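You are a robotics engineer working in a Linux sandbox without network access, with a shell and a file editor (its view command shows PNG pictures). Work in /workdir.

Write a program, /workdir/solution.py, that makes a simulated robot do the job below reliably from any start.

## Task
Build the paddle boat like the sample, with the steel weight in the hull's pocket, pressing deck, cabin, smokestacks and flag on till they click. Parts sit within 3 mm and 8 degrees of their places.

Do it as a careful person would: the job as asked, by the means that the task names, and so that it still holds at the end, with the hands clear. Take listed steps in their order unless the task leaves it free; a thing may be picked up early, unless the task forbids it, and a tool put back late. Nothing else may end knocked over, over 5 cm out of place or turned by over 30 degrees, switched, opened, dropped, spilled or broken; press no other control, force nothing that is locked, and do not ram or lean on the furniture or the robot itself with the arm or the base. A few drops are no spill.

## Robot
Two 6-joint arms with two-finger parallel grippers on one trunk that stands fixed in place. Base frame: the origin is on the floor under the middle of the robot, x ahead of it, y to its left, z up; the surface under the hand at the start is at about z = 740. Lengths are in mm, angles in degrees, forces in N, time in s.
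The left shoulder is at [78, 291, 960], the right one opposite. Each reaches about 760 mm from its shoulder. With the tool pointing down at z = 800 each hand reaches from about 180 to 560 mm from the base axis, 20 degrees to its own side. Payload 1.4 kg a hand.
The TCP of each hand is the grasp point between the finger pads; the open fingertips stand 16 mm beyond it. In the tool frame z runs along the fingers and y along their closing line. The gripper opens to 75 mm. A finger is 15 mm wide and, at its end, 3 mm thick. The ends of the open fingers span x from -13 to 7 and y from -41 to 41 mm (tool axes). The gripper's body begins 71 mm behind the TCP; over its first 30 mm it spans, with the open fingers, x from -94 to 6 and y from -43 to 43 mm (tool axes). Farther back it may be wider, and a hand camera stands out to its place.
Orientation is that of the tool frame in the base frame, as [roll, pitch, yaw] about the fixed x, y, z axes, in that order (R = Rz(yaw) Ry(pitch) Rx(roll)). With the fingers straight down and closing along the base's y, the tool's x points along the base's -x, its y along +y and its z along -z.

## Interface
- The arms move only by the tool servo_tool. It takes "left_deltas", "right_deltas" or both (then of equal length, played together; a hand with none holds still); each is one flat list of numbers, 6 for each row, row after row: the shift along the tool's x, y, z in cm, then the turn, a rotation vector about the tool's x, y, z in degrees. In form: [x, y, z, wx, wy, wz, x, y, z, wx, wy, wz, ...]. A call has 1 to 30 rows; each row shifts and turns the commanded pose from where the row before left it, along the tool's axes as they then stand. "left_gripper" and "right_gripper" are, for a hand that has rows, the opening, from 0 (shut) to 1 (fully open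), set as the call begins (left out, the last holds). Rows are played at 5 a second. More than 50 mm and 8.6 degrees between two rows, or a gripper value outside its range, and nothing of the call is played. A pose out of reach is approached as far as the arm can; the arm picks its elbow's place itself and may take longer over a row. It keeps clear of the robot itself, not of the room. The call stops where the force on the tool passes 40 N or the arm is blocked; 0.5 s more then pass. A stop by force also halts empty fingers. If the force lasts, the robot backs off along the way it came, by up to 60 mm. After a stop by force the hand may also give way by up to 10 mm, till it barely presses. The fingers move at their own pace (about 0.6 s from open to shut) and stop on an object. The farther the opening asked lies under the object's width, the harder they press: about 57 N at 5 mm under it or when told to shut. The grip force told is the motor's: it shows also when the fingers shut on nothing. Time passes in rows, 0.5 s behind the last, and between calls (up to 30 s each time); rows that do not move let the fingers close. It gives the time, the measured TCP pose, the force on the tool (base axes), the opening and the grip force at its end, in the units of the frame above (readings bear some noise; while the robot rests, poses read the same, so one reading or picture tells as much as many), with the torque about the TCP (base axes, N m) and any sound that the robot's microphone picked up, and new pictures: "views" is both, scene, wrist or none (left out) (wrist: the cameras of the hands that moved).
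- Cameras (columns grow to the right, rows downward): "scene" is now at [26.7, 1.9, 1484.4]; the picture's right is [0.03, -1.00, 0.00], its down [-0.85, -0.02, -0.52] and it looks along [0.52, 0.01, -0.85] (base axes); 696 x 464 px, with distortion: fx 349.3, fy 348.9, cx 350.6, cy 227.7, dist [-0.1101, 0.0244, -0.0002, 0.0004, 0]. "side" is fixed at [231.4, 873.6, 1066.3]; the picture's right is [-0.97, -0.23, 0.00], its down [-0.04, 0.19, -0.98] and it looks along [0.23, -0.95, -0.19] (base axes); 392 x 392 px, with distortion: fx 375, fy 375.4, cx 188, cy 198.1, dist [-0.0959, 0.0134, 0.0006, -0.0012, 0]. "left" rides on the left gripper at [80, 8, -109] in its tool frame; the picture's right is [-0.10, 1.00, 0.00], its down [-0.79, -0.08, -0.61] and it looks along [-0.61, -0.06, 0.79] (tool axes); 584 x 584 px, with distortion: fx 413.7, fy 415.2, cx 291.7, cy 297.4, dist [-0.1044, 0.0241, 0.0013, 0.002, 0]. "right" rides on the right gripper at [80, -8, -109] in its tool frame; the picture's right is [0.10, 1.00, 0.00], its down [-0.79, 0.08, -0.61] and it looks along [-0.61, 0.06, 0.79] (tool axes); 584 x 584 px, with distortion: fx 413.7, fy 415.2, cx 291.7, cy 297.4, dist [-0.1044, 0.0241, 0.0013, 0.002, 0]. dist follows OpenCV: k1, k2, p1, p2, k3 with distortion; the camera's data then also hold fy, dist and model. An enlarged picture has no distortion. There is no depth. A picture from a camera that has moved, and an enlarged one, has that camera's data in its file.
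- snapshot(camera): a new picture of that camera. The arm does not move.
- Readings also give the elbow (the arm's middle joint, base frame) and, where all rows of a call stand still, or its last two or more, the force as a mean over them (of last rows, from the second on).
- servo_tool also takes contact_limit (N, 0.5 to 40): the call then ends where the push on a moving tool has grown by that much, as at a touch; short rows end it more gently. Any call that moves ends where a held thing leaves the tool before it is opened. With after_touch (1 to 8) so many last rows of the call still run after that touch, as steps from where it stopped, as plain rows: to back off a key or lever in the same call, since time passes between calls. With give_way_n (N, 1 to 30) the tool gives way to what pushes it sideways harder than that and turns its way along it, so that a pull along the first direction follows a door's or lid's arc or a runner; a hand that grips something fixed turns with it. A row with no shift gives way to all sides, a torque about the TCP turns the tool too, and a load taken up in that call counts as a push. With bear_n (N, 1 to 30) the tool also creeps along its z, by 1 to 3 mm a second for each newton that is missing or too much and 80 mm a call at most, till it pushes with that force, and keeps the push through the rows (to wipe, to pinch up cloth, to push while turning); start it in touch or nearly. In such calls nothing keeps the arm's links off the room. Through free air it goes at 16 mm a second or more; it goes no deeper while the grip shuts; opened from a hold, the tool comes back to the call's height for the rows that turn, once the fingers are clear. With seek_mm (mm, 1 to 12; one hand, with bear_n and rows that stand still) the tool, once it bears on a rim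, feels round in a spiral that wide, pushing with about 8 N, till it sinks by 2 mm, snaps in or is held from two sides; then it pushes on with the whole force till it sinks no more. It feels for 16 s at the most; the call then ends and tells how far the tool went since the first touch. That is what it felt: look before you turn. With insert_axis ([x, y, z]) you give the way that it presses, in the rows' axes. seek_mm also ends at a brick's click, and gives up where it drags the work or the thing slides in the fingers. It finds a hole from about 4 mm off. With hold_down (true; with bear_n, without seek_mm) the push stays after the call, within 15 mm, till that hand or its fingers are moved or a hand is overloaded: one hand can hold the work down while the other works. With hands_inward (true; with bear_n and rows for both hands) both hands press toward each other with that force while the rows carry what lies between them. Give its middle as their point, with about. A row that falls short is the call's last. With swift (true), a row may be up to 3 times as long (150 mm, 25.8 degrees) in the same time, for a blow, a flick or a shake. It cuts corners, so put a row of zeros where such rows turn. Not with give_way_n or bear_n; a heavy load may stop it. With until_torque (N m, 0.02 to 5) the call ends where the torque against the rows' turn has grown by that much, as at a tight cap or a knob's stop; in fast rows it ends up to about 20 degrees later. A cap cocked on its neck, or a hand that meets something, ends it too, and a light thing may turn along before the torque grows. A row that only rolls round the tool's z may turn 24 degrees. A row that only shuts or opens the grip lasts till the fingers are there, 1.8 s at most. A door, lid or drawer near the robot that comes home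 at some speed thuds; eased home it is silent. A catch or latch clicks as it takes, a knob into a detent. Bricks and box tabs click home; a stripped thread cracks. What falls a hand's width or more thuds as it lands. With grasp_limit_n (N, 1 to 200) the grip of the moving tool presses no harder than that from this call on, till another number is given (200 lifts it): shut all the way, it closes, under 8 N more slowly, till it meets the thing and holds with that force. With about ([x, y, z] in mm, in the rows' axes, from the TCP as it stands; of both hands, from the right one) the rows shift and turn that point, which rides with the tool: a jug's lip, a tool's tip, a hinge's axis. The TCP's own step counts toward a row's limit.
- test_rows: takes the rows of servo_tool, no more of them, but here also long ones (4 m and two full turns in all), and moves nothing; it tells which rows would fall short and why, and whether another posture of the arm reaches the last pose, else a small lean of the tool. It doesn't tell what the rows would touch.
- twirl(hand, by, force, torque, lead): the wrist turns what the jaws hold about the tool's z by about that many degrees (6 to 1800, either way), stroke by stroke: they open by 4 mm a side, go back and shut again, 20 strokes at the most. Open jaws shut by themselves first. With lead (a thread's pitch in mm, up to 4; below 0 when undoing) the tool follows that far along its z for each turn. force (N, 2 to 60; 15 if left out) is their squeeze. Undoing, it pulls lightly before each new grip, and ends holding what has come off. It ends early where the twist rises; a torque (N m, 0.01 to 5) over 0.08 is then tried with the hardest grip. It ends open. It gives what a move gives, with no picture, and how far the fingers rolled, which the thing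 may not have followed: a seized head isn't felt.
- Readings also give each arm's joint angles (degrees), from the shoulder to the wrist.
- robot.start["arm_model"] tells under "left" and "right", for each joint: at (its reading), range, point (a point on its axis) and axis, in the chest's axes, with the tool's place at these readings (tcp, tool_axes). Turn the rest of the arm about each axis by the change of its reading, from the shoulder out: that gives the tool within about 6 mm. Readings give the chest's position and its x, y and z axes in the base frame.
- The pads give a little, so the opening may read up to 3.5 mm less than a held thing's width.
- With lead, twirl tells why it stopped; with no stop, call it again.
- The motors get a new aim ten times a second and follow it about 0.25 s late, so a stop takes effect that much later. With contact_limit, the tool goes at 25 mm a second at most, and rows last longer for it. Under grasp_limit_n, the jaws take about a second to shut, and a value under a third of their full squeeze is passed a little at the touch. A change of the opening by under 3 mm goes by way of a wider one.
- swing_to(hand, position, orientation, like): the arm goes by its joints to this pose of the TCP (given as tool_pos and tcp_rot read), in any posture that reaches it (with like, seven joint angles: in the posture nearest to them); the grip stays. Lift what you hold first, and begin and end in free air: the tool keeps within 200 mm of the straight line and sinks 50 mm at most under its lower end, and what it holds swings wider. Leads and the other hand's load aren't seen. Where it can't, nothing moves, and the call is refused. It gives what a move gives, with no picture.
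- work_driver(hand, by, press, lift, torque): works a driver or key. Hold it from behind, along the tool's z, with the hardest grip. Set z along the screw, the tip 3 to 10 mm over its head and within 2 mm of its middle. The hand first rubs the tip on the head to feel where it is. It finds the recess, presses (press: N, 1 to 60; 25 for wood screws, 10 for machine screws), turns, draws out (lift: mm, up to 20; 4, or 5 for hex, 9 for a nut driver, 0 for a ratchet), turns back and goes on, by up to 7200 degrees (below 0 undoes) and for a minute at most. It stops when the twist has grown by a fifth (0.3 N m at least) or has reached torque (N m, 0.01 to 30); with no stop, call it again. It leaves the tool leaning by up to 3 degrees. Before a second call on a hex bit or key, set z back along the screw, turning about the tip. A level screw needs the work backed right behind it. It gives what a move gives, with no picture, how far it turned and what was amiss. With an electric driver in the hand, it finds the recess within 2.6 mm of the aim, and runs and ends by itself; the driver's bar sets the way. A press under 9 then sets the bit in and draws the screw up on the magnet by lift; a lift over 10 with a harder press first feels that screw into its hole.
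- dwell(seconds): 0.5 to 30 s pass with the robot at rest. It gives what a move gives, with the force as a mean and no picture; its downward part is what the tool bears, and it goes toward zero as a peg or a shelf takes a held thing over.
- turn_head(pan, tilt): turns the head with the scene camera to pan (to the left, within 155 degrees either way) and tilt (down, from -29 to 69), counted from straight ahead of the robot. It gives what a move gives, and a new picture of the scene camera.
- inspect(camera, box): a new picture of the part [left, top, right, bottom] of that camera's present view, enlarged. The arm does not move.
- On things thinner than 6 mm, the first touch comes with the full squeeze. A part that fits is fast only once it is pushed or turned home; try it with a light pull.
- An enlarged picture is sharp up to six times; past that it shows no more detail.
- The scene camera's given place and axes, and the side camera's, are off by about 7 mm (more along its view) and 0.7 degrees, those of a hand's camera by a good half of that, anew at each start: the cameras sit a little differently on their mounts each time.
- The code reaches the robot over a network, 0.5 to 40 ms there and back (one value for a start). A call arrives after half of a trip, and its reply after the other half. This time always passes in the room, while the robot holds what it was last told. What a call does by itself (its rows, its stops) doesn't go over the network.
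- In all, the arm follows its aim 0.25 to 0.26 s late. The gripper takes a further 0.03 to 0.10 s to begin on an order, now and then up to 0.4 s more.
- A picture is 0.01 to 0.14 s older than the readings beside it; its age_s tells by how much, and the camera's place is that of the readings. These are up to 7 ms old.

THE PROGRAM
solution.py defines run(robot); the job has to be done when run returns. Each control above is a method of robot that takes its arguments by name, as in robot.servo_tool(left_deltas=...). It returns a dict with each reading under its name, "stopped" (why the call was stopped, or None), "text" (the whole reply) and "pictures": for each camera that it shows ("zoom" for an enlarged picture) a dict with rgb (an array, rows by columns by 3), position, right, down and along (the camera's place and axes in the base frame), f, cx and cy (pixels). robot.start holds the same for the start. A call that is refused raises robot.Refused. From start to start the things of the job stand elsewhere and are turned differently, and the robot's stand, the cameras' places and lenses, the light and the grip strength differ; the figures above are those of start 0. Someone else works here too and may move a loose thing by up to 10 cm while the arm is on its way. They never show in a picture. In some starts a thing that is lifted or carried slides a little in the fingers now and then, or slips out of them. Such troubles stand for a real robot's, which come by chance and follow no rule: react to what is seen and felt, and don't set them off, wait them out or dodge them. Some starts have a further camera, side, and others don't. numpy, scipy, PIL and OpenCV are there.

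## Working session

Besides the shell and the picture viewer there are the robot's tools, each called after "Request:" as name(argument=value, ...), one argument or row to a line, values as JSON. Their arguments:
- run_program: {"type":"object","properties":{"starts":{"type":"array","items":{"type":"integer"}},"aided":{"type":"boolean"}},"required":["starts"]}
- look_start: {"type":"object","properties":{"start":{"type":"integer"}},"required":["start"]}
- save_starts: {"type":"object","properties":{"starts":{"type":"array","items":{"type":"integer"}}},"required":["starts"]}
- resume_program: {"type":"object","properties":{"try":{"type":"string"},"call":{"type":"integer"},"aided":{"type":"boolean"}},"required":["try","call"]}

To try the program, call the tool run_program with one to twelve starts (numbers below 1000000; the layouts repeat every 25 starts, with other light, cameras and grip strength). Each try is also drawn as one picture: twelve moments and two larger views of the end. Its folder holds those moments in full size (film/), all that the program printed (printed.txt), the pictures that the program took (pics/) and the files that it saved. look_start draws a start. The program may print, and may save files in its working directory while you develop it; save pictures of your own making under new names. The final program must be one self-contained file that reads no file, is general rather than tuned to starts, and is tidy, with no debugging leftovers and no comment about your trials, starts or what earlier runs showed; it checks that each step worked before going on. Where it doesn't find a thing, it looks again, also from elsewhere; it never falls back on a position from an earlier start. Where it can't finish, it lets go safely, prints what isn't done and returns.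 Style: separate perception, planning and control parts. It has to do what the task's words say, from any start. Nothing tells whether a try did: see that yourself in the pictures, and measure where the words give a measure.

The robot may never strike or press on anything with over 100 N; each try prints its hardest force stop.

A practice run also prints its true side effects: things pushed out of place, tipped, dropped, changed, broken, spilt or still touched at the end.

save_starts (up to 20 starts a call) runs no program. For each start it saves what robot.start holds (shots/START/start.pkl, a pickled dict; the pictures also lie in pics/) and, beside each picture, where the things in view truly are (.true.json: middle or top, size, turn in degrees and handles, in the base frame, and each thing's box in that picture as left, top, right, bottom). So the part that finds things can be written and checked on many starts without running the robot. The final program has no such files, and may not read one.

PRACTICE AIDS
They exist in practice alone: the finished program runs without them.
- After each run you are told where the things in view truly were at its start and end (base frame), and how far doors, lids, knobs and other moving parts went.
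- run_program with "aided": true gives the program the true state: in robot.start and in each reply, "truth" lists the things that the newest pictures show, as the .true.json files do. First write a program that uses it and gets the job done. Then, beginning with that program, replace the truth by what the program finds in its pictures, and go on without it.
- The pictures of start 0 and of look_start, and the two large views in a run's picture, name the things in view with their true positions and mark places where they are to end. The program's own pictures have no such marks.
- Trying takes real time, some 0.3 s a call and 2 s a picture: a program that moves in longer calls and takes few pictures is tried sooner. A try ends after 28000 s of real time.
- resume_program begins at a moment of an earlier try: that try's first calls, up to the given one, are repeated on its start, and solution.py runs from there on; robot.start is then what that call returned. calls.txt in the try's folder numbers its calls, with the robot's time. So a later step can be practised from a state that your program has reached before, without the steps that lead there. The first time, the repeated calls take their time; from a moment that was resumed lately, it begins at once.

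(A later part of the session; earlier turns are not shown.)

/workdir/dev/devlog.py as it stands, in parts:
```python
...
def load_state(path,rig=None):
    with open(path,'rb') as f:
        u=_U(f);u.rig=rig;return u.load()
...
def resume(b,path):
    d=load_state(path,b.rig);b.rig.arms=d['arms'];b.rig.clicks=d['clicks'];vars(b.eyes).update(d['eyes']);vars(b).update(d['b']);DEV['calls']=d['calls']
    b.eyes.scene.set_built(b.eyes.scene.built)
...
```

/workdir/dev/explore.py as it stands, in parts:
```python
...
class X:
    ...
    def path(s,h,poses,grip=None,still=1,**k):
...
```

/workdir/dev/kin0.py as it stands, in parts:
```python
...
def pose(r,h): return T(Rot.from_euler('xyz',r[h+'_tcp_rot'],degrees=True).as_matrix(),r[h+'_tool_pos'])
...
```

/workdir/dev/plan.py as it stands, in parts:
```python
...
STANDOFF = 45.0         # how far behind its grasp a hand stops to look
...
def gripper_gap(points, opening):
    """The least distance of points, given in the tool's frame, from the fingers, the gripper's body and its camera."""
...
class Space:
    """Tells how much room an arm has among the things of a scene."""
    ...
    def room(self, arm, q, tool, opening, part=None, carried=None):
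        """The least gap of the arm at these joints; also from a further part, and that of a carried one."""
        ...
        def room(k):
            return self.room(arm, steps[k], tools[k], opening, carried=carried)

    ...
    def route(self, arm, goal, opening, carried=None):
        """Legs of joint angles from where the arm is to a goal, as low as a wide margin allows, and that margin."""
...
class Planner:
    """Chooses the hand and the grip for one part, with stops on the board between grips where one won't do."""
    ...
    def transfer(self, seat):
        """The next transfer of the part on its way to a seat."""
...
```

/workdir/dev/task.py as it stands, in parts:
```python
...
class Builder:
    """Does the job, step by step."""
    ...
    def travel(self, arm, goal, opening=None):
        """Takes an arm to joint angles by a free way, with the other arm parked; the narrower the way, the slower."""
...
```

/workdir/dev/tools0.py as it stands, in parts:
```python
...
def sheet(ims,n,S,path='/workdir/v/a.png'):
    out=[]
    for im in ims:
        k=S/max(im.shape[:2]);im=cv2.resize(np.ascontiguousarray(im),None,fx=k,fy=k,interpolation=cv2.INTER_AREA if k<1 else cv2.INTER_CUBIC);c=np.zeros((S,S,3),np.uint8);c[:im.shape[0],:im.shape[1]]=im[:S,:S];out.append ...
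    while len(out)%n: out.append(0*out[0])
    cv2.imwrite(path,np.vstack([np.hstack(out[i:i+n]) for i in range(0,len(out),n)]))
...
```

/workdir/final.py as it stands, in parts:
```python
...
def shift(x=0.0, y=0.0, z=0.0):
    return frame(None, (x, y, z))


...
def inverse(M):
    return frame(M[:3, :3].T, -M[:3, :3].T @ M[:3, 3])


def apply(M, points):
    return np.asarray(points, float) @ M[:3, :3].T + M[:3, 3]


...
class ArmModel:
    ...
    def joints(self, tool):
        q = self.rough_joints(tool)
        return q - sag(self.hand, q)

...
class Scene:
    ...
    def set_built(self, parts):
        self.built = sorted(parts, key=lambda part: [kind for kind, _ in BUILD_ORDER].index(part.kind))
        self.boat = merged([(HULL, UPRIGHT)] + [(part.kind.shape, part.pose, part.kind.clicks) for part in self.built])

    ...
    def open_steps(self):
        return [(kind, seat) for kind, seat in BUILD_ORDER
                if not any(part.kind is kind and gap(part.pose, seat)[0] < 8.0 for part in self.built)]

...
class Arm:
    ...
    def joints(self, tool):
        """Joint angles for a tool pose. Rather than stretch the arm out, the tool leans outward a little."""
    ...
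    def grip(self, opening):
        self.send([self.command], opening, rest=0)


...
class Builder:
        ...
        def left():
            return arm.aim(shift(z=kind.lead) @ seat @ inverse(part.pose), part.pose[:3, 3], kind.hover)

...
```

View /workdir/runs/051_start274/film.png

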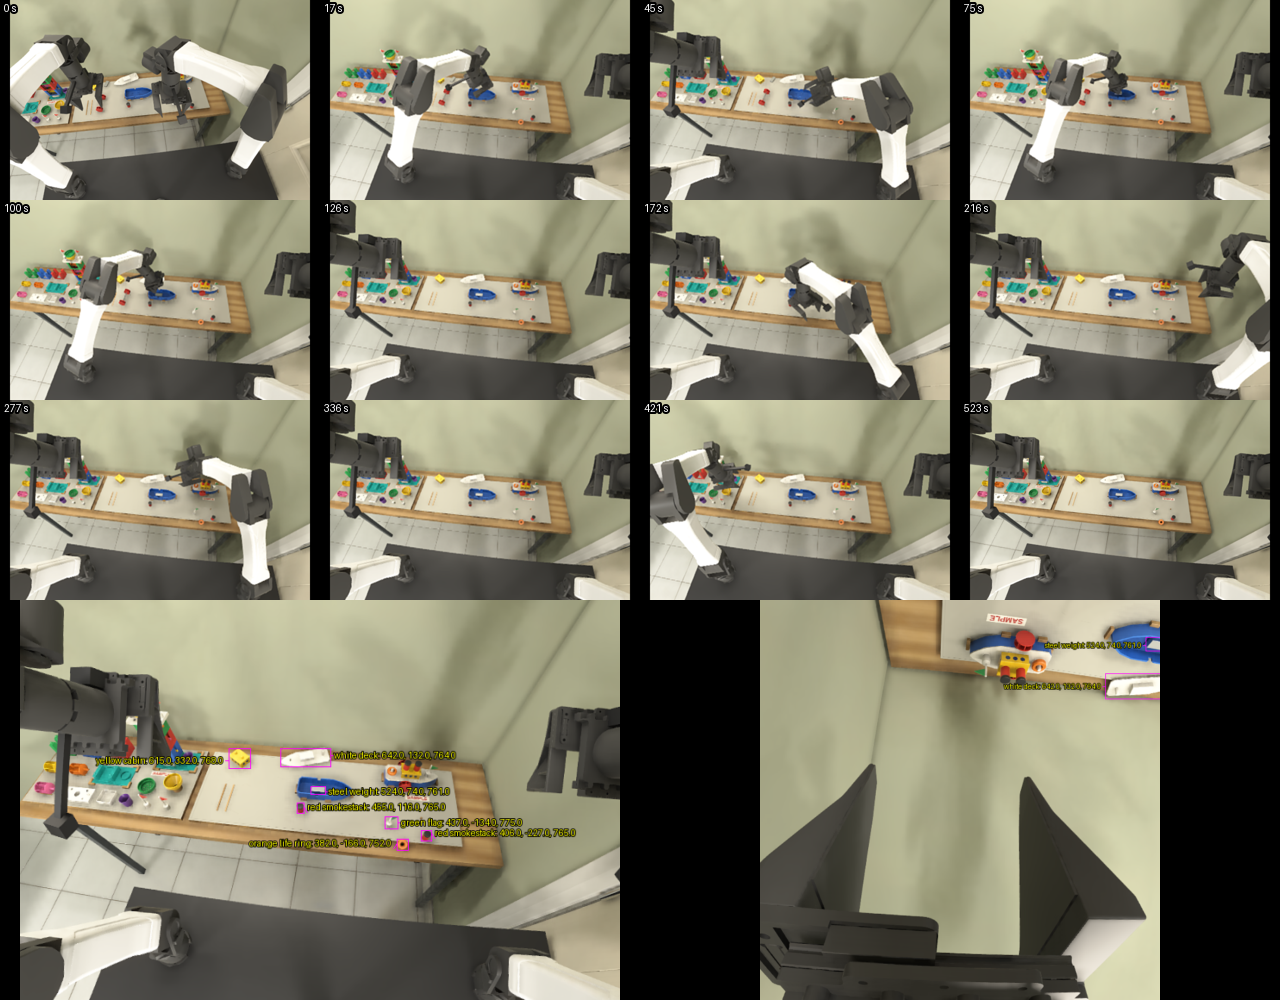

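```bash
cd /workdir; ls runs/051_start274/pics | head -70 | tail -30; cat ov.py; cat dev/devlog.py; cat dev/arm.py
```

```text
047_zoom.json
047_zoom.png
051_zoom.json
051_zoom.png
054_zoom.json
054_zoom.png
055_zoom.json
055_zoom.png
059_zoom.json
059_zoom.png
065_zoom.json
065_zoom.png
067_zoom.json
067_zoom.png
068_zoom.json
068_zoom.png
072_zoom.json
072_zoom.png
074_zoom.json
074_zoom.png
075_left.json
075_left.png
078_scene.json
078_scene.png
079_zoom.json
079_zoom.png
080_zoom.json
080_zoom.png
081_zoom.json
081_zoom.png
import cv2,glob,sys
sys.path.insert(0,'dev')
from tools0 import sheet
ims=[];run=None
for a in sys.argv[1:]:
    if '_' in a: run=a;continue
    fs=sorted(glob.glob('runs/%s*/o[0-9]*'%run),key=lambda f:abs(int(f.split('/')[-1][1:4])-int(a)));ims.append(cv2.imread(fs[0]))
sheet(ims,3 if len(ims)>4 else 2,400 if len(ims)>4 else 500)
import numpy as np, cv2, pickle, time, os, re
np.set_printoptions(precision=1,suppress=True,linewidth=220)
DEV=dict(t=0.0,calls=0,truth=None,n=0,f=None,extra='')
def log(*a):
    s='%3d %5.0f '%(DEV['calls'],DEV['t'])+' '.join('%.2f'%x if isinstance(x,float) else str(x) for x in a)
    if os.path.basename(os.getcwd())=='workdir': print(s); return
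    with open('log.txt','a') as f: f.write(s+'\n')
def log_reply(control,r):
    DEV['calls']+=1; DEV['t']=r.get('time_s',DEV['t'])
    if r.get('truth'): DEV['truth']=r['truth']
    extra=[l for l in r['text'].split('\n') if l and not any(l.startswith(p) for p in('left_','right_','time_s','chest','head pan','left joints','right joints','stops so far'))]
    if extra and control not in('inspect',): log('>>',' / '.join(extra)[:400])
def log_picture(tag,picture,matches,rot=True):
    from geom import apply
    DEV['n']+=1
    if os.path.basename(os.getcwd())=='workdir': return
    im=np.ascontiguousarray(picture.rgb[...,::-1]).copy()
    for m in matches:
        u=picture.project(apply(m.body.place,m.points)); w=m.residuals(1.5)[1] if hasattr(m,'ratings') else np.ones(len(u))
        for p,ww in zip(u,w): cv2.circle(im,tuple(int(v) for v in np.round(p*16)),14,(0,200,0) if ww>.1 else (255,0,255),-1,cv2.LINE_AA,4)
    cv2.imwrite('o%03d_%s.jpg'%(DEV['calls'],tag.replace(' ','_')),im[::-1,::-1] if rot else im)
def dump(tag,obj):
    if os.path.basename(os.getcwd())!='workdir': pickle.dump(obj,open('d%03d_%s.pkl'%(DEV['calls'],tag.replace(' ','_')),'wb'))
import io
def _kinds():
    import models
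    return {id(v):k for k,v in vars(models).items() if isinstance(v,(models.Kind,models.Shape))}
class _P(pickle.Pickler):
    def persistent_id(s,o):
        if type(o).__name__=='Rig': return 'RIG'
        if type(o).__name__ in('Kind','Shape'):
            if not hasattr(s,'k'): s.k=_kinds()
            return s.k.get(id(o))
class _U(pickle.Unpickler):
    rig=None
    def persistent_load(s,p):
        import models
        return s.rig if p=='RIG' else getattr(models,p)
def save_state(path,obj):
    with open(path,'wb') as f: _P(f).dump(obj)
def load_state(path,rig=None):
    with open(path,'rb') as f:
        u=_U(f);u.rig=rig;return u.load()
def _light(scene):
    import copy
    s=copy.copy(scene);s.boat=None;return s
def dump_view(data,arm,eyes,camera):
    if os.path.basename(os.getcwd())!='workdir' and DEV.get('views',True):
        save_state('v%03d.pkl'%DEV['calls'],dict(data=data,arm=arm,scene=_light(eyes.scene),white=eyes.white,camera=camera))
def checkpoint(b):
    if os.path.basename(os.getcwd())!='workdir':
        e=dict(vars(b.eyes));e['scene']=_light(e['scene'])
        save_state('c%03d.pkl'%DEV['calls'],dict(arms=b.rig.arms,clicks=b.rig.clicks,eyes=e,b={k:v for k,v in vars(b).items() if k not in('rig','eyes')},calls=DEV['calls']))
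        log('checkpoint cpu %.0f'%time.process_time())
def resume(b,path):
    d=load_state(path,b.rig);b.rig.arms=d['arms'];b.rig.clicks=d['clicks'];vars(b.eyes).update(d['eyes']);vars(b).update(d['b']);DEV['calls']=d['calls']
    b.eyes.scene.set_built(b.eyes.scene.built)
def log_survey(picture,scene):
    from fit import Edges
    for p in scene.loose: log('  found',p.kind.name,p.score,p.middle,'lean %.0f'%p.kind.lean(p.pose),'up %.1f'%p.pose[2,2])
    B=scene.bodies();log_picture('survey',picture,[Edges(picture,b,B) for b in B if len(b.shape.points)],rot=False)
from kin import *
import re
from devlog import *  # dev


STRETCHED = 30.0    # the elbow angle under which the arm gets hard to steer


class Setback(Exception):
    """A step did not go as planned."""


class Rig:
    """The robot's controls, its newest readings, and how many parts were heard to click on and not to pop off again."""

    def __init__(self, robot):
        self.robot, self.clicks, self.popped = robot, 0, False
        self.arms = {hand: Arm(self, hand, robot.start) for hand in HANDS}

    def call(self, control, **arguments):
        try:
            reply = getattr(self.robot, control)(**arguments)
        except self.robot.Refused as refusal:
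            raise Setback(f"{control} was refused: {refusal}")
        log_reply(control, reply)  # dev
        if "left_tool_pos" in reply:
            for arm in self.arms.values():
                arm.read(reply)
        words = re.findall("[a-z]+", reply["text"].lower())
        self.clicks += words.count("snap") + words.count("click") - words.count("pop")
        self.popped |= "pop" in words
        return reply


def read_pose(reading, hand):
    roll, pitch, yaw = reading[hand + "_tcp_rot"]
    return shift(*reading[hand + "_tool_pos"]) @ turn(2, yaw) @ turn(1, pitch) @ turn(0, roll)


class Arm:
    """Moves one soft arm by its joints. Poses are true ones in the hull's frame, once the arm has its model."""

    def __init__(self, rig, hand, reading):
        self.rig, self.hand = rig, hand
        self.model, self.bias = None, np.eye(4)
        self.q, self.slack = None, np.zeros(6)
        self.read(reading)
        self.command, self.adrift = self.q.copy(), True
        self.bands = {1: DEAD_BAND.copy(), -1: DEAD_BAND.copy()}
        self.held, self.width = None, 0.0

    def read(self, reading):
        q = np.delete(reading[self.hand + "_joint angles"], 2)
        told, tool = read_pose(reading, self.hand), forward(self.hand, q)
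        weights = np.array([0.16] * 3 + [0.85] * 3)    # the joints' noise over the pose's
        J = jacobian(self.hand, q, (0, 0, 0)) * weights[:, None]
        q = q + np.linalg.solve(J.T @ J + np.eye(6), J.T @ (offset(tool, told) * weights))
        if self.q is not None:
            self.slack = np.clip(self.slack + q - self.q, -BACKLASH, BACKLASH)
        self.q, self.opening = q, reading[self.hand + "_opening"]
        self.force = np.array(reading[self.hand + "_contact_force"])

    @property
    def angles(self):
        """The joints beyond their backlash."""
        return self.q - self.slack

    @property
    def holding(self):
        return self.held is not None and self.opening > self.width - 4.5

    @property
    def tool(self):
        return self.bias @ self.model.tool(self.angles)

    @property
    def eye(self):
        return (self.tool @ self.model.mount)[:3, 3]

    def joints(self, tool):
        """Joint angles for a tool pose. Rather than stretch the arm out, the tool leans outward a little."""
        tool = inverse(self.bias) @ tool
        across = unit(np.cross(tool[:3, 3] - self.model.footing()[:3] @ np.r_[arm_root(self.hand), 1], [0, 0, 1]))
        for lean in np.arange(0.0, 12.0, 0.5):
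            q = self.model.joints(frame(rotvec(np.radians(lean) * across) @ tool[:3, :3], tool[:3, 3]))
            if q[2] > STRETCHED and joint_margin(q) > -3.0:
                return q
        raise Setback("a pose is out of reach")

    def send(self, commands, opening=None, rest=1):
        """Plays joint commands as rows, and then rows that stand still."""
        rows, reached = [], []
        last = self.command
        for q in list(commands) + list(commands[-1:]) * rest:
            q = np.clip(q, JOINT_LOW - [0, 0, 6, 0, 0, 0], JOINT_HIGH)
            far, turned = gap(forward(self.hand, last), forward(self.hand, q))
            steps = np.linspace(last, q, 2 + int(max(far / 42.0, turned / 7.8)))
            for a, b in zip(steps, steps[1:]):
                rows.append(untwist(inverse(forward(self.hand, a)) @ forward(self.hand, b)) * [0.1, 0.1, 0.1, 1, 1, 1])
                reached.append(b)
            last = q
        for k in range(0, len(rows), 30):
            arguments = {self.hand + "_deltas": np.ravel(rows[k:k + 30]).tolist()}
            if opening is not None:
                arguments[self.hand + "_gripper"] = float(np.clip(opening / 75.0, 0, 1))
            reply = self.rig.call("servo_tool", **arguments)
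            self.command = reached[k:k + 30][-1]
            if reply["stopped"] or "out of reach" in reply["text"]:
                self.command, self.adrift = self.q.copy(), True
                if "left the tool" in reply["text"]:
                    self.width = np.inf
                raise Setback(reply["stopped"] or "a row was out of reach")

    def anchor(self):
        """In free air: makes the robot's commanded pose, which rows only ever shift, the one that is kept here."""
        M = forward(self.hand, self.command)
        angles = np.degrees([np.arctan2(M[2, 1], M[2, 2]), -np.arcsin(M[2, 0]), np.arctan2(M[1, 0], M[0, 0])])
        self.rig.call("swing_to", hand=self.hand, position=M[:3, 3].tolist(), orientation=angles.tolist(),
                      like=np.insert(self.command, 2, 0.0).tolist())
        self.adrift = False

    def lead(self, directions):
        """What friction takes from the command of joints that turn these ways."""
        return np.where(directions > 0, self.bands[1], self.bands[-1]) * directions

    def follow(self, legs, pace=35.0, opening=None, rest=1):
        """Goes along legs, each a list of joint angles, easing in and out of each; pace is in mm a row."""
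        commands, last, directions = [], self.angles, np.zeros(6)
        for leg in legs:
            way = np.array([last] + list(leg))
            tools = [forward(self.hand, q) for q in way]
            lengths = [max(*np.array(gap(a, b)) / [pace, min(6.5, pace / 3.0)], 1e-6) for a, b in zip(tools, tools[1:])]
            along = np.r_[0, np.cumsum(np.maximum(lengths, np.abs(np.diff(way, axis=0)).max(1) / 7.0))]
            count = int(np.ceil(along[-1] + 1.2 * min(along[-1], 1.0)))
            speeds = np.minimum(1.0, 0.35 * np.minimum(np.arange(count) + 1, count - np.arange(count)))
            for s in np.cumsum(speeds) / speeds.sum() * along[-1]:
                q = np.array([np.interp(s, along, column) for column in way.T])
                moving = (np.abs(q - last) > 0.04) | ((directions == 0) & (np.abs(way[-1] - way[0]) > 0.08))
                directions = np.where(moving, np.sign(q - last), directions)
                commands.append(q + BACKLASH * directions + self.lead(directions))
                last = q
        start = self.q
        self.send(commands, opening, rest)
        self.note_friction(np.where(np.abs(self.q - start) > 0.3, directions, 0))

    def note_friction(self, directions):
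        lag = (self.command - self.q) * directions
        for way, band in self.bands.items():
            usual = (directions == way) & (np.abs(lag - band) < 0.5)
            band[usual] += 0.25 * (lag - band)[usual]

    def straight(self, start, goal):
        """Joint angles along the straight line between two tool poses."""
        count = 1 + int(max(np.array(gap(start, goal)) / [10.0, 4.0]))
        return [self.joints(blend(start, goal, t)) for t in np.linspace(0, 1, count + 1)[1:]]

    def line(self, goal, pace=10.0, tolerance=None):
        """Goes straight to a tool pose; with a tolerance, it then works off what friction left."""
        self.follow([self.straight(self.tool, goal)], pace)
        if tolerance is not None:
            self.settle(lambda: (self.miss(goal), self.jacobian((0, 0, 0))), (1, 1, 0.7, 0.4, 0.4, 0.4), tolerance, 6)

    def miss(self, goal, point=(0, 0, 0)):
        """What is left to a goal: the shift of a point in the tool's frame, and the turn; in the hull's axes."""
        return offset(self.tool, goal, point)

    def jacobian(self, point):
        return np.kron(np.eye(2), self.model.footing()[:3, :3]) @ jacobian(self.hand, self.q, point)

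    def aim(self, goal, point, hover):
        """What would be left to a goal once the shoulder alone had brought a point to its height, and its Jacobian.

        In place of the height it tells how far the point is from hovering that much over the goal."""
        J, miss = self.jacobian(point), self.miss(goal, point)
        sinking = np.outer(J[:, 1], np.eye(6)[2]) / J[2, 1]
        sinking[2, 2] = 0.0
        return miss - sinking @ miss + hover * np.eye(6)[2], J - sinking @ J

    def settle(self, left, weights, tolerance, tries=10):
        """Nudges the joints through their friction till what is left, a miss and its Jacobian, is small."""
        driven = np.ones(6, bool)
        for _ in range(tries):
            step = best_nudge(*left(), np.asarray(weights, float), tolerance)
            log("    nudge", left()[0], self.command - self.q)  # dev
            if step is None:
                return
            directions = np.sign(step)
            step += np.abs(directions) * (BACKLASH * directions - self.slack)
            band = np.abs(self.lead(directions))
            lag = directions * np.clip((self.command - self.q) * directions, 0.75 * band, 2.0 * band)
            idle, driven = np.where(driven, self.eased(), self.command), directions != 0
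            before = self.q  # dev
            self.send([np.where(driven, self.q + lag + step, idle)])
            log("    nudged", np.round(step * 100), np.round((self.q - before) * 100))  # dev

    def eased(self):
        """Commands that leave the joints where they are, well inside their friction."""
        return self.q + 0.3 * (self.command - self.q)

    def sink(self, depth, point):
        """Lowers a point by the shoulder alone, which keeps a truer line than all joints together."""
        start, target = self.eased(), self.eased()
        start[1] = max(self.command[1], self.q[1] + 0.7 * self.bands[1][1])
        target[1] = max(self.command[1], self.q[1] + self.bands[1][1]) - depth / self.jacobian(point)[2, 1]
        self.send(list(np.linspace(start, target, 2 + int(depth / 2.5))))

    def feel_down(self):
        """Lowers the tool till something stops it."""
        for _ in range(25):
            height = self.tool[2, 3]
            self.follow([self.straight(self.tool, shift(z=-8.0) @ self.tool)], 4.0)
            if self.tool[2, 3] > height - 4.0:
                return

    def beyond(self, force, point):
        """What the commands need on top for a point of the tool to push with a force, in the hull's axes."""
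        return push_offset(self.hand, self.q, point, self.model.footing()[:3, :3].T @ np.asarray(force, float))

    def shove(self, forces, point):
        """Adds one force after the other to what a point that rests on something pushes with."""
        stops = [self.command] + [self.command + self.beyond(force, point) for force in forces]
        self.send([a + min(t, 1.0) * (b - a) for a, b in zip(stops, stops[1:]) for t in (0.35, 0.7, 1.05, 1.4)])

    def rub(self, force, point):
        """Pushes a point that rests on something sideways, with a force that goes round twice."""
        phases = np.linspace(0, 1, 17)[1:]
        sizes = force * np.minimum(0.5 + 0.6 * phases, 6.0 * (1 - phases))
        sides = np.c_[sizes * np.cos(4 * np.pi * phases), sizes * np.sin(4 * np.pi * phases), 0 * phases]
        self.send([self.command + self.beyond(side, point) for side in sides])

    def push(self, force, point, goal, pace=2.5):
        """Makes a point of the tool push with a force once it is at a goal nearby; pace is in degrees a row."""
        target = self.joints(goal) + self.slack + self.beyond(force, point)
        self.send(list(np.linspace(self.command, target, 2 + int(np.abs(target - self.command).max() / pace))[1:]))

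    def grip(self, opening):
        self.send([self.command], opening, rest=0)


JOINT_SETS = [[j for j in range(6) if mask >> j & 1] for mask in range(1, 64)]


def best_nudge(miss, J, weights, tolerance):
    """The small step of a few joints that is expected to leave the least of a miss, given that each joint moves jerkily.

    None if the miss is within the tolerance, or if little of it can be taken away."""
    miss, J = miss * weights, J * weights[:, None]
    jerk = (np.array([0.09, 0.12, 0.28, 0.08, 0.1, 0.1]) * np.linalg.norm(J, axis=0)) ** 2
    least, best = np.inf, None
    for joints in JOINT_SETS:
        step = np.zeros(6)
        step[joints] = np.linalg.solve(J[:, joints].T @ J[:, joints] + 0.05 * np.eye(len(joints)), J[:, joints].T @ miss)
        left = ((miss - J @ step) ** 2).sum() + jerk[joints].sum() + 0.02 * ((J * step) ** 2).sum()
        if left < least:
            least, best = left, step
    return best if np.linalg.norm(miss) > tolerance and np.linalg.norm(J @ best) > 0.5 * tolerance else None
```

```bash
cd /workdir; python - <<'E'
import cv2,sys
sys.path.insert(0,'dev')
from tools0 import sheet
r='runs/051_start274/'
ims=[cv2.imread(r+'o060_paddle_wheel_axle.jpg'),cv2.imread(r+'pics/075_left.png')[::-1,::-1].copy(),cv2.imread(r+'o012_survey.jpg'),cv2.imread(r+'film/04_100s.png')]
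sheet(ims,2,600)
E
cat t30.py
```

```text
import sys;sys.path.insert(0,'dev')
from task import *
d=load_state('runs/043_start252/c189.pkl')
scene=d['eyes']['scene'];scene.set_built(scene.built);arms=d['b']['arms']
kind,seat=scene.open_steps()[0]
part=min((p for p in scene.loose if p.kind is kind),key=lambda p:gap(p.pose,seat)[0])
for p in scene.loose: print(p.kind.name,p.middle)
t=Planner(scene,arms,part).transfer(seat)
arm=t.arm
print(arm.hand,t.cost,t.drop.pose[:3,3],t.pick.pose[:3,3])
tool=t.pick.pose@t.grip.pose
scene.loose.remove(part)
arm.held=Part(kind,inverse(t.grip.pose));arm.opening=26
arm.q=arm.joints(shift(z=14)@tool);arm.slack=np.zeros(6)
goal=arm.joints(shift(z=HOVER)@t.drop.pose@t.grip.pose)
print(arm.q,goal)
sp=Space(scene,arms)
for s in np.linspace(0,1,11):
    q=arm.q+(goal-arm.q)*s;T=arm.model.tool(q)
    print(q,T[:3,3],sp.room(arm,q,T,26,carried=arm.held))
try: print(sp.route(arm,goal,26,arm.held))
except Setback as e: print(e)
def parts(q):
    tool=arm.model.tool(q)
    points, radii = gripper_balls(26)
    P=apply(tool,points)
    balls, sizes = (a[2:] for a in arm_balls(arm.hand, q))
    others, other_sizes = sp.other_arm[arm.hand]
    apart = np.linalg.norm(balls[:, None] - others, axis=2) - sizes[:, None] - other_sizes
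    B=apply(sp.base,balls)
    own=apply(inverse(sp.base),P)
    return dict(around=sp.around(P,radii)-2,own=[(box_gap(own,*b)-radii).min() for b in OWN_BODY],arm=sp.around(B,sizes),apart=apart.min()-30,low=(B[:,2]-sizes).min()-40,room=sp.room(arm,q,tool,26,carried=arm.held),jm=joint_margin(q),base=apply(inverse(sp.base),tool[:3,3]))
T=arm.model.tool(goal)
for up in (0,20,40,80,120):
    print(up,{k:np.round(v,1) for k,v in parts(arm.model.rough_joints(shift(z=up)@T)).items()})
print(STAND)
```

View /workdir/v/a.png

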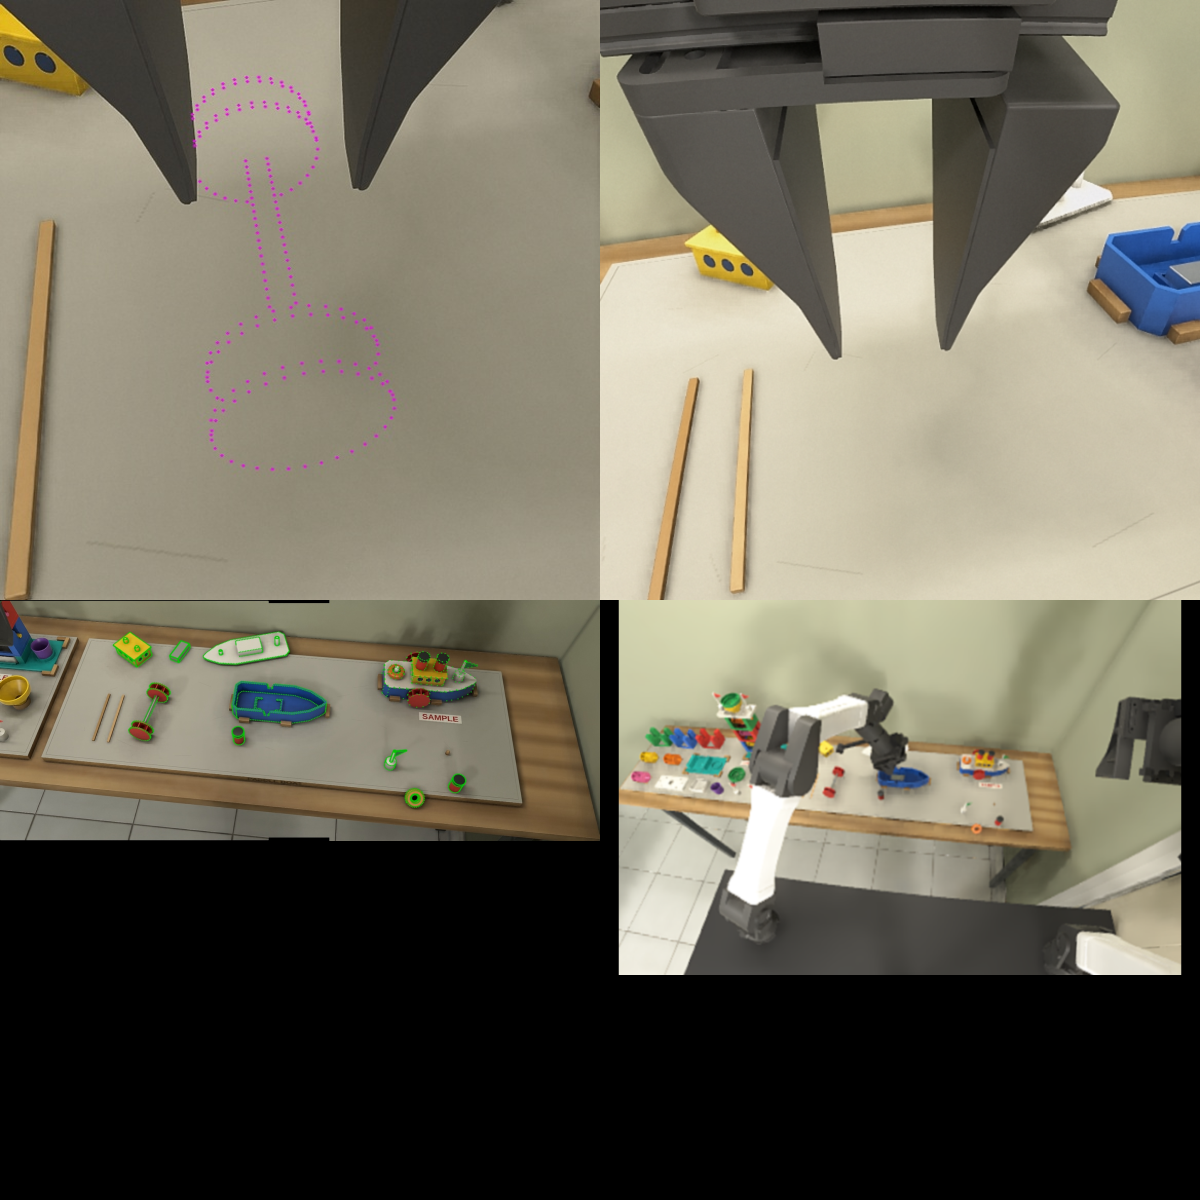

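```bash
cd /workdir; cat > t39.py <<'E'
import sys;sys.path.insert(0,'dev')
from task import *
d=load_state('runs/051_start274/c058.pkl')
scene=d['eyes']['scene'];scene.set_built(scene.built);arms=d['b']['arms']
kind,seat=scene.open_steps()[0]
part=min((p for p in scene.loose if p.kind is kind),key=lambda p:gap(p.pose,seat)[0])
t=Planner(scene,arms,part).transfer(seat)
arm=t.arm
tool=t.pick.pose@t.grip.pose@shift(z=-STANDOFF)
arm.bias=np.eye(4)
goal=arm.joints(tool)
sp=Space(scene,arms)
legs,m=sp.route(arm,goal,30)
print(m,arm.q, 'axle base',apply(inverse(scene.base),part.middle))
skin=apply(part.pose,kind.shape.skin)
for leg in legs:
    for q in leg:
        T=arm.model.tool(q)
        print(q,T[:3,3],'%.1f'%gripper_gap(apply(inverse(T),skin),30),'%.1f'%sp.room(arm,q,T,30))
print(BOARD, TABLE if 'TABLE' in globals() else '')
E
python t39.py; cat runs/051_start274/printed.txt
```

```text
32.0 [ 19.8  49.8  71.5  44.1  64.3 -67.7] axle base [484.3 267.6 769.8]
[ 20.   49.7  71.2  44.5  64.4 -67.6] [-44.8  -1.5  62.8] 62.1 19.8
[ 20.   49.6  71.   45.   64.4 -67.6] [-44.9  -1.8  64.6] 63.9 21.5
[ 20.   49.5  70.8  45.5  64.4 -67.6] [-45.1  -2.   66.4] 65.8 23.2
[ 19.9  49.4  70.5  45.9  64.5 -67.6] [-45.2  -2.3  68.3] 67.8 25.3
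[ 19.9  49.3  70.3  46.4  64.5 -67.6] [-45.4  -2.6  70.1] 69.7 27.8
[ 19.9  49.2  70.   46.8  64.5 -67.6] [-45.5  -2.9  71.9] 71.6 30.6
[ 19.9  49.1  69.8  47.3  64.5 -67.6] [-45.7  -3.2  73.8] 73.5 33.5
[ 19.9  49.   69.5  47.8  64.5 -67.6] [-45.9  -3.5  75.6] 75.4 36.6
[ 18.1  46.7  73.2  45.9  67.9 -59.5] [-70.7  -6.9  75.5] 97.0 58.2
[ 16.3  44.4  77.   44.   71.3 -51.4] [-94.5 -11.7  75.7] 93.9 57.9
[ 14.5  42.2  80.7  42.1  74.7 -43.3] [-117.1  -17.7   76.1] 71.7 58.1
[ 12.7  39.9  84.4  40.2  78.1 -35.2] [-138.5  -24.7   76.6] 52.2 52.2
[ 10.9  37.6  88.1  38.3  81.6 -27.1] [-158.7  -32.4   77. ] 37.9 40.5
[  9.1  35.4  91.8  36.5  85.  -19. ] [-177.8  -40.6   77.3] 33.6 49.3
[  7.3  33.1  95.6  34.6  88.4 -10.9] [-195.9  -49.3   77.5] 36.0 36.4
[ 5.5 30.8 99.3 32.7 91.8 -2.8] [-213.1  -58.1   77.4] 30.2 37.1
[ 5.5 30.9 99.3 32.5 91.8 -2.8] [-213.1  -57.8   77. ] 30.0 37.0
[ 5.5 30.9 99.4 32.3 91.8 -2.8] [-213.   -57.5   76.6] 29.8 32.3
[ 5.5 30.9 99.5 32.1 91.8 -2.8] [-213.   -57.2   76.1] 29.7 30.9
[ 5.5 31.  99.5 32.  91.8 -2.8] [-213.   -56.9   75.7] 29.5 29.8
[ 5.5 31.  99.6 31.8 91.8 -2.8] [-213.   -56.5   75.3] 29.3 29.5
[ 5.5 31.  99.7 31.6 91.8 -2.8] [-212.9  -56.2   74.9] 29.1 29.1
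[ 5.5 31.  99.7 31.4 91.8 -2.8] [-212.9  -55.9   74.5] 29.0 29.0
[ 5.5 31.1 99.8 31.2 91.8 -2.8] [-212.9  -55.6   74. ] 28.9 28.9
(-371.0, 383.0, -135.0, 119.5) (-393.0, 490.0, -178.0, 170.0)
Setback: the paddle wheel axle is not where it was.
The paddle wheel axle is nowhere to be seen.
Stopped: the paddle wheel axle could not be fitted.
Not done: paddle wheel axle, deck, life ring, cabin, smokestack, smokestack, flag.
```

```bash
cd /workdir; cat > solution.py <<'E'
import sys;sys.path.insert(0,'/workdir/dev')
import task
from task import *
def run(robot):
    b=Builder(robot);resume(b,'/workdir/runs/051_start274/c058.pkl')
    scene,arms=b.scene,b.arms
    kind,seat=scene.open_steps()[0]
    part=min((p for p in scene.loose if p.kind is kind),key=lambda p:gap(p.pose,seat)[0])
    t=Planner(scene,arms,part).transfer(seat)
    arm=t.arm
    real=robot.servo_tool
    class R:
        Refused=robot.Refused
        start=robot.start
        def servo_tool(s,**a):
            rows=np.reshape(a['left_deltas'],(-1,6))
            for k in range(0,len(rows),2):
                r=real(left_deltas=rows[k:k+2].ravel().tolist(),left_gripper=a.get('left_gripper',0.5),views='both')
                print(k,r['time_s'],r['left_tool_pos'],r['left_contact_force'],[l for l in r['text'].split('\n') if 'heard' in l],[ (x) for x in (r.get('truth') or []) if 'axle' in str(x)][:1])
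            return r
    b.rig.robot=R()
    tool=t.pick.pose@t.grip.pose@shift(z=-STANDOFF)
    arm.bias=np.eye(4)
    b.travel(arm,arm.joints(tool),t.pick.opening)
E
```

```text
(no output)
```

Request:
resume_program(
  try="051_start274",
  call=58,
  aided=true,
)

```text
start 274: the program ran to its end; ended at 111 s after 10 calls; force stops 0; side effects: boat wheels on the floor; picture: runs/052_start274/film.png
truly, at the start (base frame, mm): steel weight middle [626.0, 250.0, 757.0], turned 160.0 degrees; paddle wheel axle middle [484.0, 268.0, 770.0], turned -98.0 degrees; orange life ring middle [382.0, -166.0, 752.0], turned -154.0 degrees; white deck middle [642.0, 132.0, 764.0], turned 109.0 degrees; yellow cabin middle [615.0, 332.0, 768.0], turned 57.0 degrees; red smokestack middle [455.0, 116.0, 765.0], turned -4.0 degrees; red smokestack middle [406.0, -227.0, 765.0], turned -37.0 degrees; green flag middle [437.0, -134.0, 775.0], turned -67.0 degrees; blue hull middle [525.0, 56.0, 766.0], turned -90.0 degrees; boat work board middle [518.0, 50.0, 750.0], turned -90.0 degrees; red pennant middle [420.0, 495.0, 782.0], turned -90.0 degrees; yellow hopper middle [490.0, 498.0, 773.0], turned -90.0 degrees; sample boat middle [595.0, -193.0, 793.0], turned -90.0 degrees; red pennant middle [420.0, 558.0, 782.0], turned -90.0 degrees
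truly, at the end (base frame, mm): steel weight middle [524.0, 74.0, 761.0], turned 90.0 degrees; paddle wheel axle middle [167.0, 241.0, 18.0], turned 164.0 degrees; orange life ring middle [382.0, -166.0, 752.0], turned -154.0 degrees; white deck middle [642.0, 132.0, 764.0], turned 109.0 degrees; yellow cabin middle [615.0, 332.0, 768.0], turned 57.0 degrees; red smokestack middle [455.0, 116.0, 765.0], turned -4.0 degrees; red smokestack middle [406.0, -227.0, 765.0], turned -37.0 degrees; green flag middle [437.0, -134.0, 775.0], turned -67.0 degrees; blue hull middle [524.0, 56.0, 766.0], turned -90.0 degrees; yellow hopper middle [490.0, 498.0, 773.0], turned -90.0 degrees; boat work board middle [517.0, 50.0, 750.0], turned -90.0 degrees; red pennant middle [420.0, 495.0, 782.0], turned -90.0 degrees; red pennant middle [420.0, 558.0, 782.0], turned -90.0 degrees; sample mill middle [593.0, 539.0, 878.0], turned -90.0 degrees; green sieve middle [482.0, 593.0, 760.0], turned -90.0 degrees
0 102.3 [523.3, 95.6, 834.9] [-7.5, 2.3, -1.3] [] [{'name': 'paddle wheel axle', 'centre': [484.0, 265.0, 770.0], 'size': [36.0, 92.0, 36.0], 'yaw': -98.0, 'tilt': 9, 'foot_top_z': [749.0, 790.0]}]
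2 103.2 [519.6, 113.3, 827.9] [6.6, -1.7, -0.5] [] [{'name': 'paddle wheel axle', 'centre': [484.0, 265.0, 770.0], 'size': [36.0, 92.0, 36.0], 'yaw': -98.0, 'tilt': 9, 'foot_top_z': [749.0, 790.0]}]
4 104.2 [513.6, 144.0, 829.1] [5.9, -1.6, 0.0] [] [{'name': 'paddle wheel axle', 'centre': [484.0, 265.0, 770.0], 'size': [36.0, 92.0, 36.0], 'yaw': -98.0, 'tilt': 9, 'foot_top_z': [749.0, 790.0]}]
6 105.1 [506.8, 173.8, 828.4] [5.5, -2.2, -1.4] [] [{'name': 'paddle wheel axle', 'centre': [484.0, 265.0, 770.0], 'size': [36.0, 92.0, 36.0], 'yaw': -98.0, 'tilt': 9, 'foot_top_z': [749.0, 790.0]}]
8 106.0 [498.2, 198.5, 830.1] [7.9, -2.1, -0.2] [] [{'name': 'paddle wheel axle', 'centre': [484.0, 265.0, 770.0], 'size': [36.0, 92.0, 36.0], 'yaw': -98.0, 'tilt': 9, 'foot_top_z': [749.0, 790.0]}]
10 107.0 [489.6, 223.5, 830.2] [2.4, -0.3, 0.0] [] [{'name': 'paddle wheel axle', 'centre': [465.0, 243.0, 770.0], 'size': [36.0, 92.0, 36.0], 'yaw': 143.0, 'tilt': 169, 'foot_top_z': [749.0, 791.0]}]
12 107.9 [479.9, 247.2, 830.1] [-0.6, -0.5, -0.3] [] [{'name': 'paddle wheel axle', 'centre': [254.0, 223.0, 290.0], 'size': [36.0, 92.0, 36.0], 'yaw': 152.0, 'tilt': 145, 'foot_top_z': [259.0, 322.0]}]
14 108.9 [470.1, 265.8, 831.4] [7.1, -1.3, -1.4] ['heard: thud'] [{'name': 'paddle wheel axle', 'centre': [167.0, 241.0, 18.0], 'size': [36.0, 92.0, 36.0], 'yaw': 164.0, 'tilt': 61, 'foot_top_z': [-6.0, 42.0]}]
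16 109.8 [469.9, 269.4, 827.2] [0.1, 0.1, 2.1] [] [{'name': 'paddle wheel axle', 'centre': [167.0, 241.0, 18.0], 'size': [36.0, 92.0, 36.0], 'yaw': 164.0, 'tilt': 62, 'foot_top_z': [-6.0, 42.0]}]
18 110.5 [469.8, 269.4, 827.3] [1.1, -0.6, 0.9] [] [{'name': 'paddle wheel axle', 'centre': [167.0, 241.0, 18.0], 'size': [36.0, 92.0, 36.0], 'yaw': 164.0, 'tilt': 62, 'foot_top_z': [-6.0, 42.0]}]
```

```bash
cd /workdir; ls runs/052_start274/pics | grep png; python - <<'E'
import cv2,sys,glob
sys.path.insert(0,'dev')
from tools0 import sheet
r='runs/052_start274/pics/'
sc=sorted(glob.glob(r+'*scene.png'));lf=sorted(glob.glob(r+'*left.png'))
print(sc,lf)
ims=[cv2.resize(cv2.imread(f)[90:300,150:400],None,fx=2,fy=2) for f in sc[-6:-3]]+[cv2.imread(f)[::-1,::-1].copy() for f in lf[-6:-3]]
sheet(ims,3,500)
E
```

```text
073_zoom.png
074_left.png
074_scene.png
075_left.png
075_scene.png
076_left.png
076_scene.png
077_left.png
077_scene.png
078_left.png
078_scene.png
079_left.png
079_scene.png
080_left.png
080_scene.png
081_left.png
081_scene.png
082_left.png
082_scene.png
083_left.png
083_scene.png
['runs/052_start274/pics/074_scene.png', 'runs/052_start274/pics/075_scene.png', 'runs/052_start274/pics/076_scene.png', 'runs/052_start274/pics/077_scene.png', 'runs/052_start274/pics/078_scene.png', 'runs/052_start274/pics/079_scene.png', 'runs/052_start274/pics/080_scene.png', 'runs/052_start274/pics/081_scene.png', 'runs/052_start274/pics/082_scene.png', 'runs/052_start274/pics/083_scene.png'] ['runs/052_start274/pics/074_left.png', 'runs/052_start274/pics/075_left.png', 'runs/052_start274/pics/076_left.png', 'runs/052_start274/pics/077_left.png', 'runs/052_start274/pics/078_left.png', 'runs/052_start274/pics/079_left.png', 'runs/052_start274/pics/080_left.png', 'runs/052_start274/pics/081_left.png',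 'runs/052_start274/pics/082_left.png', 'runs/052_start274/pics/083_left.png']
```

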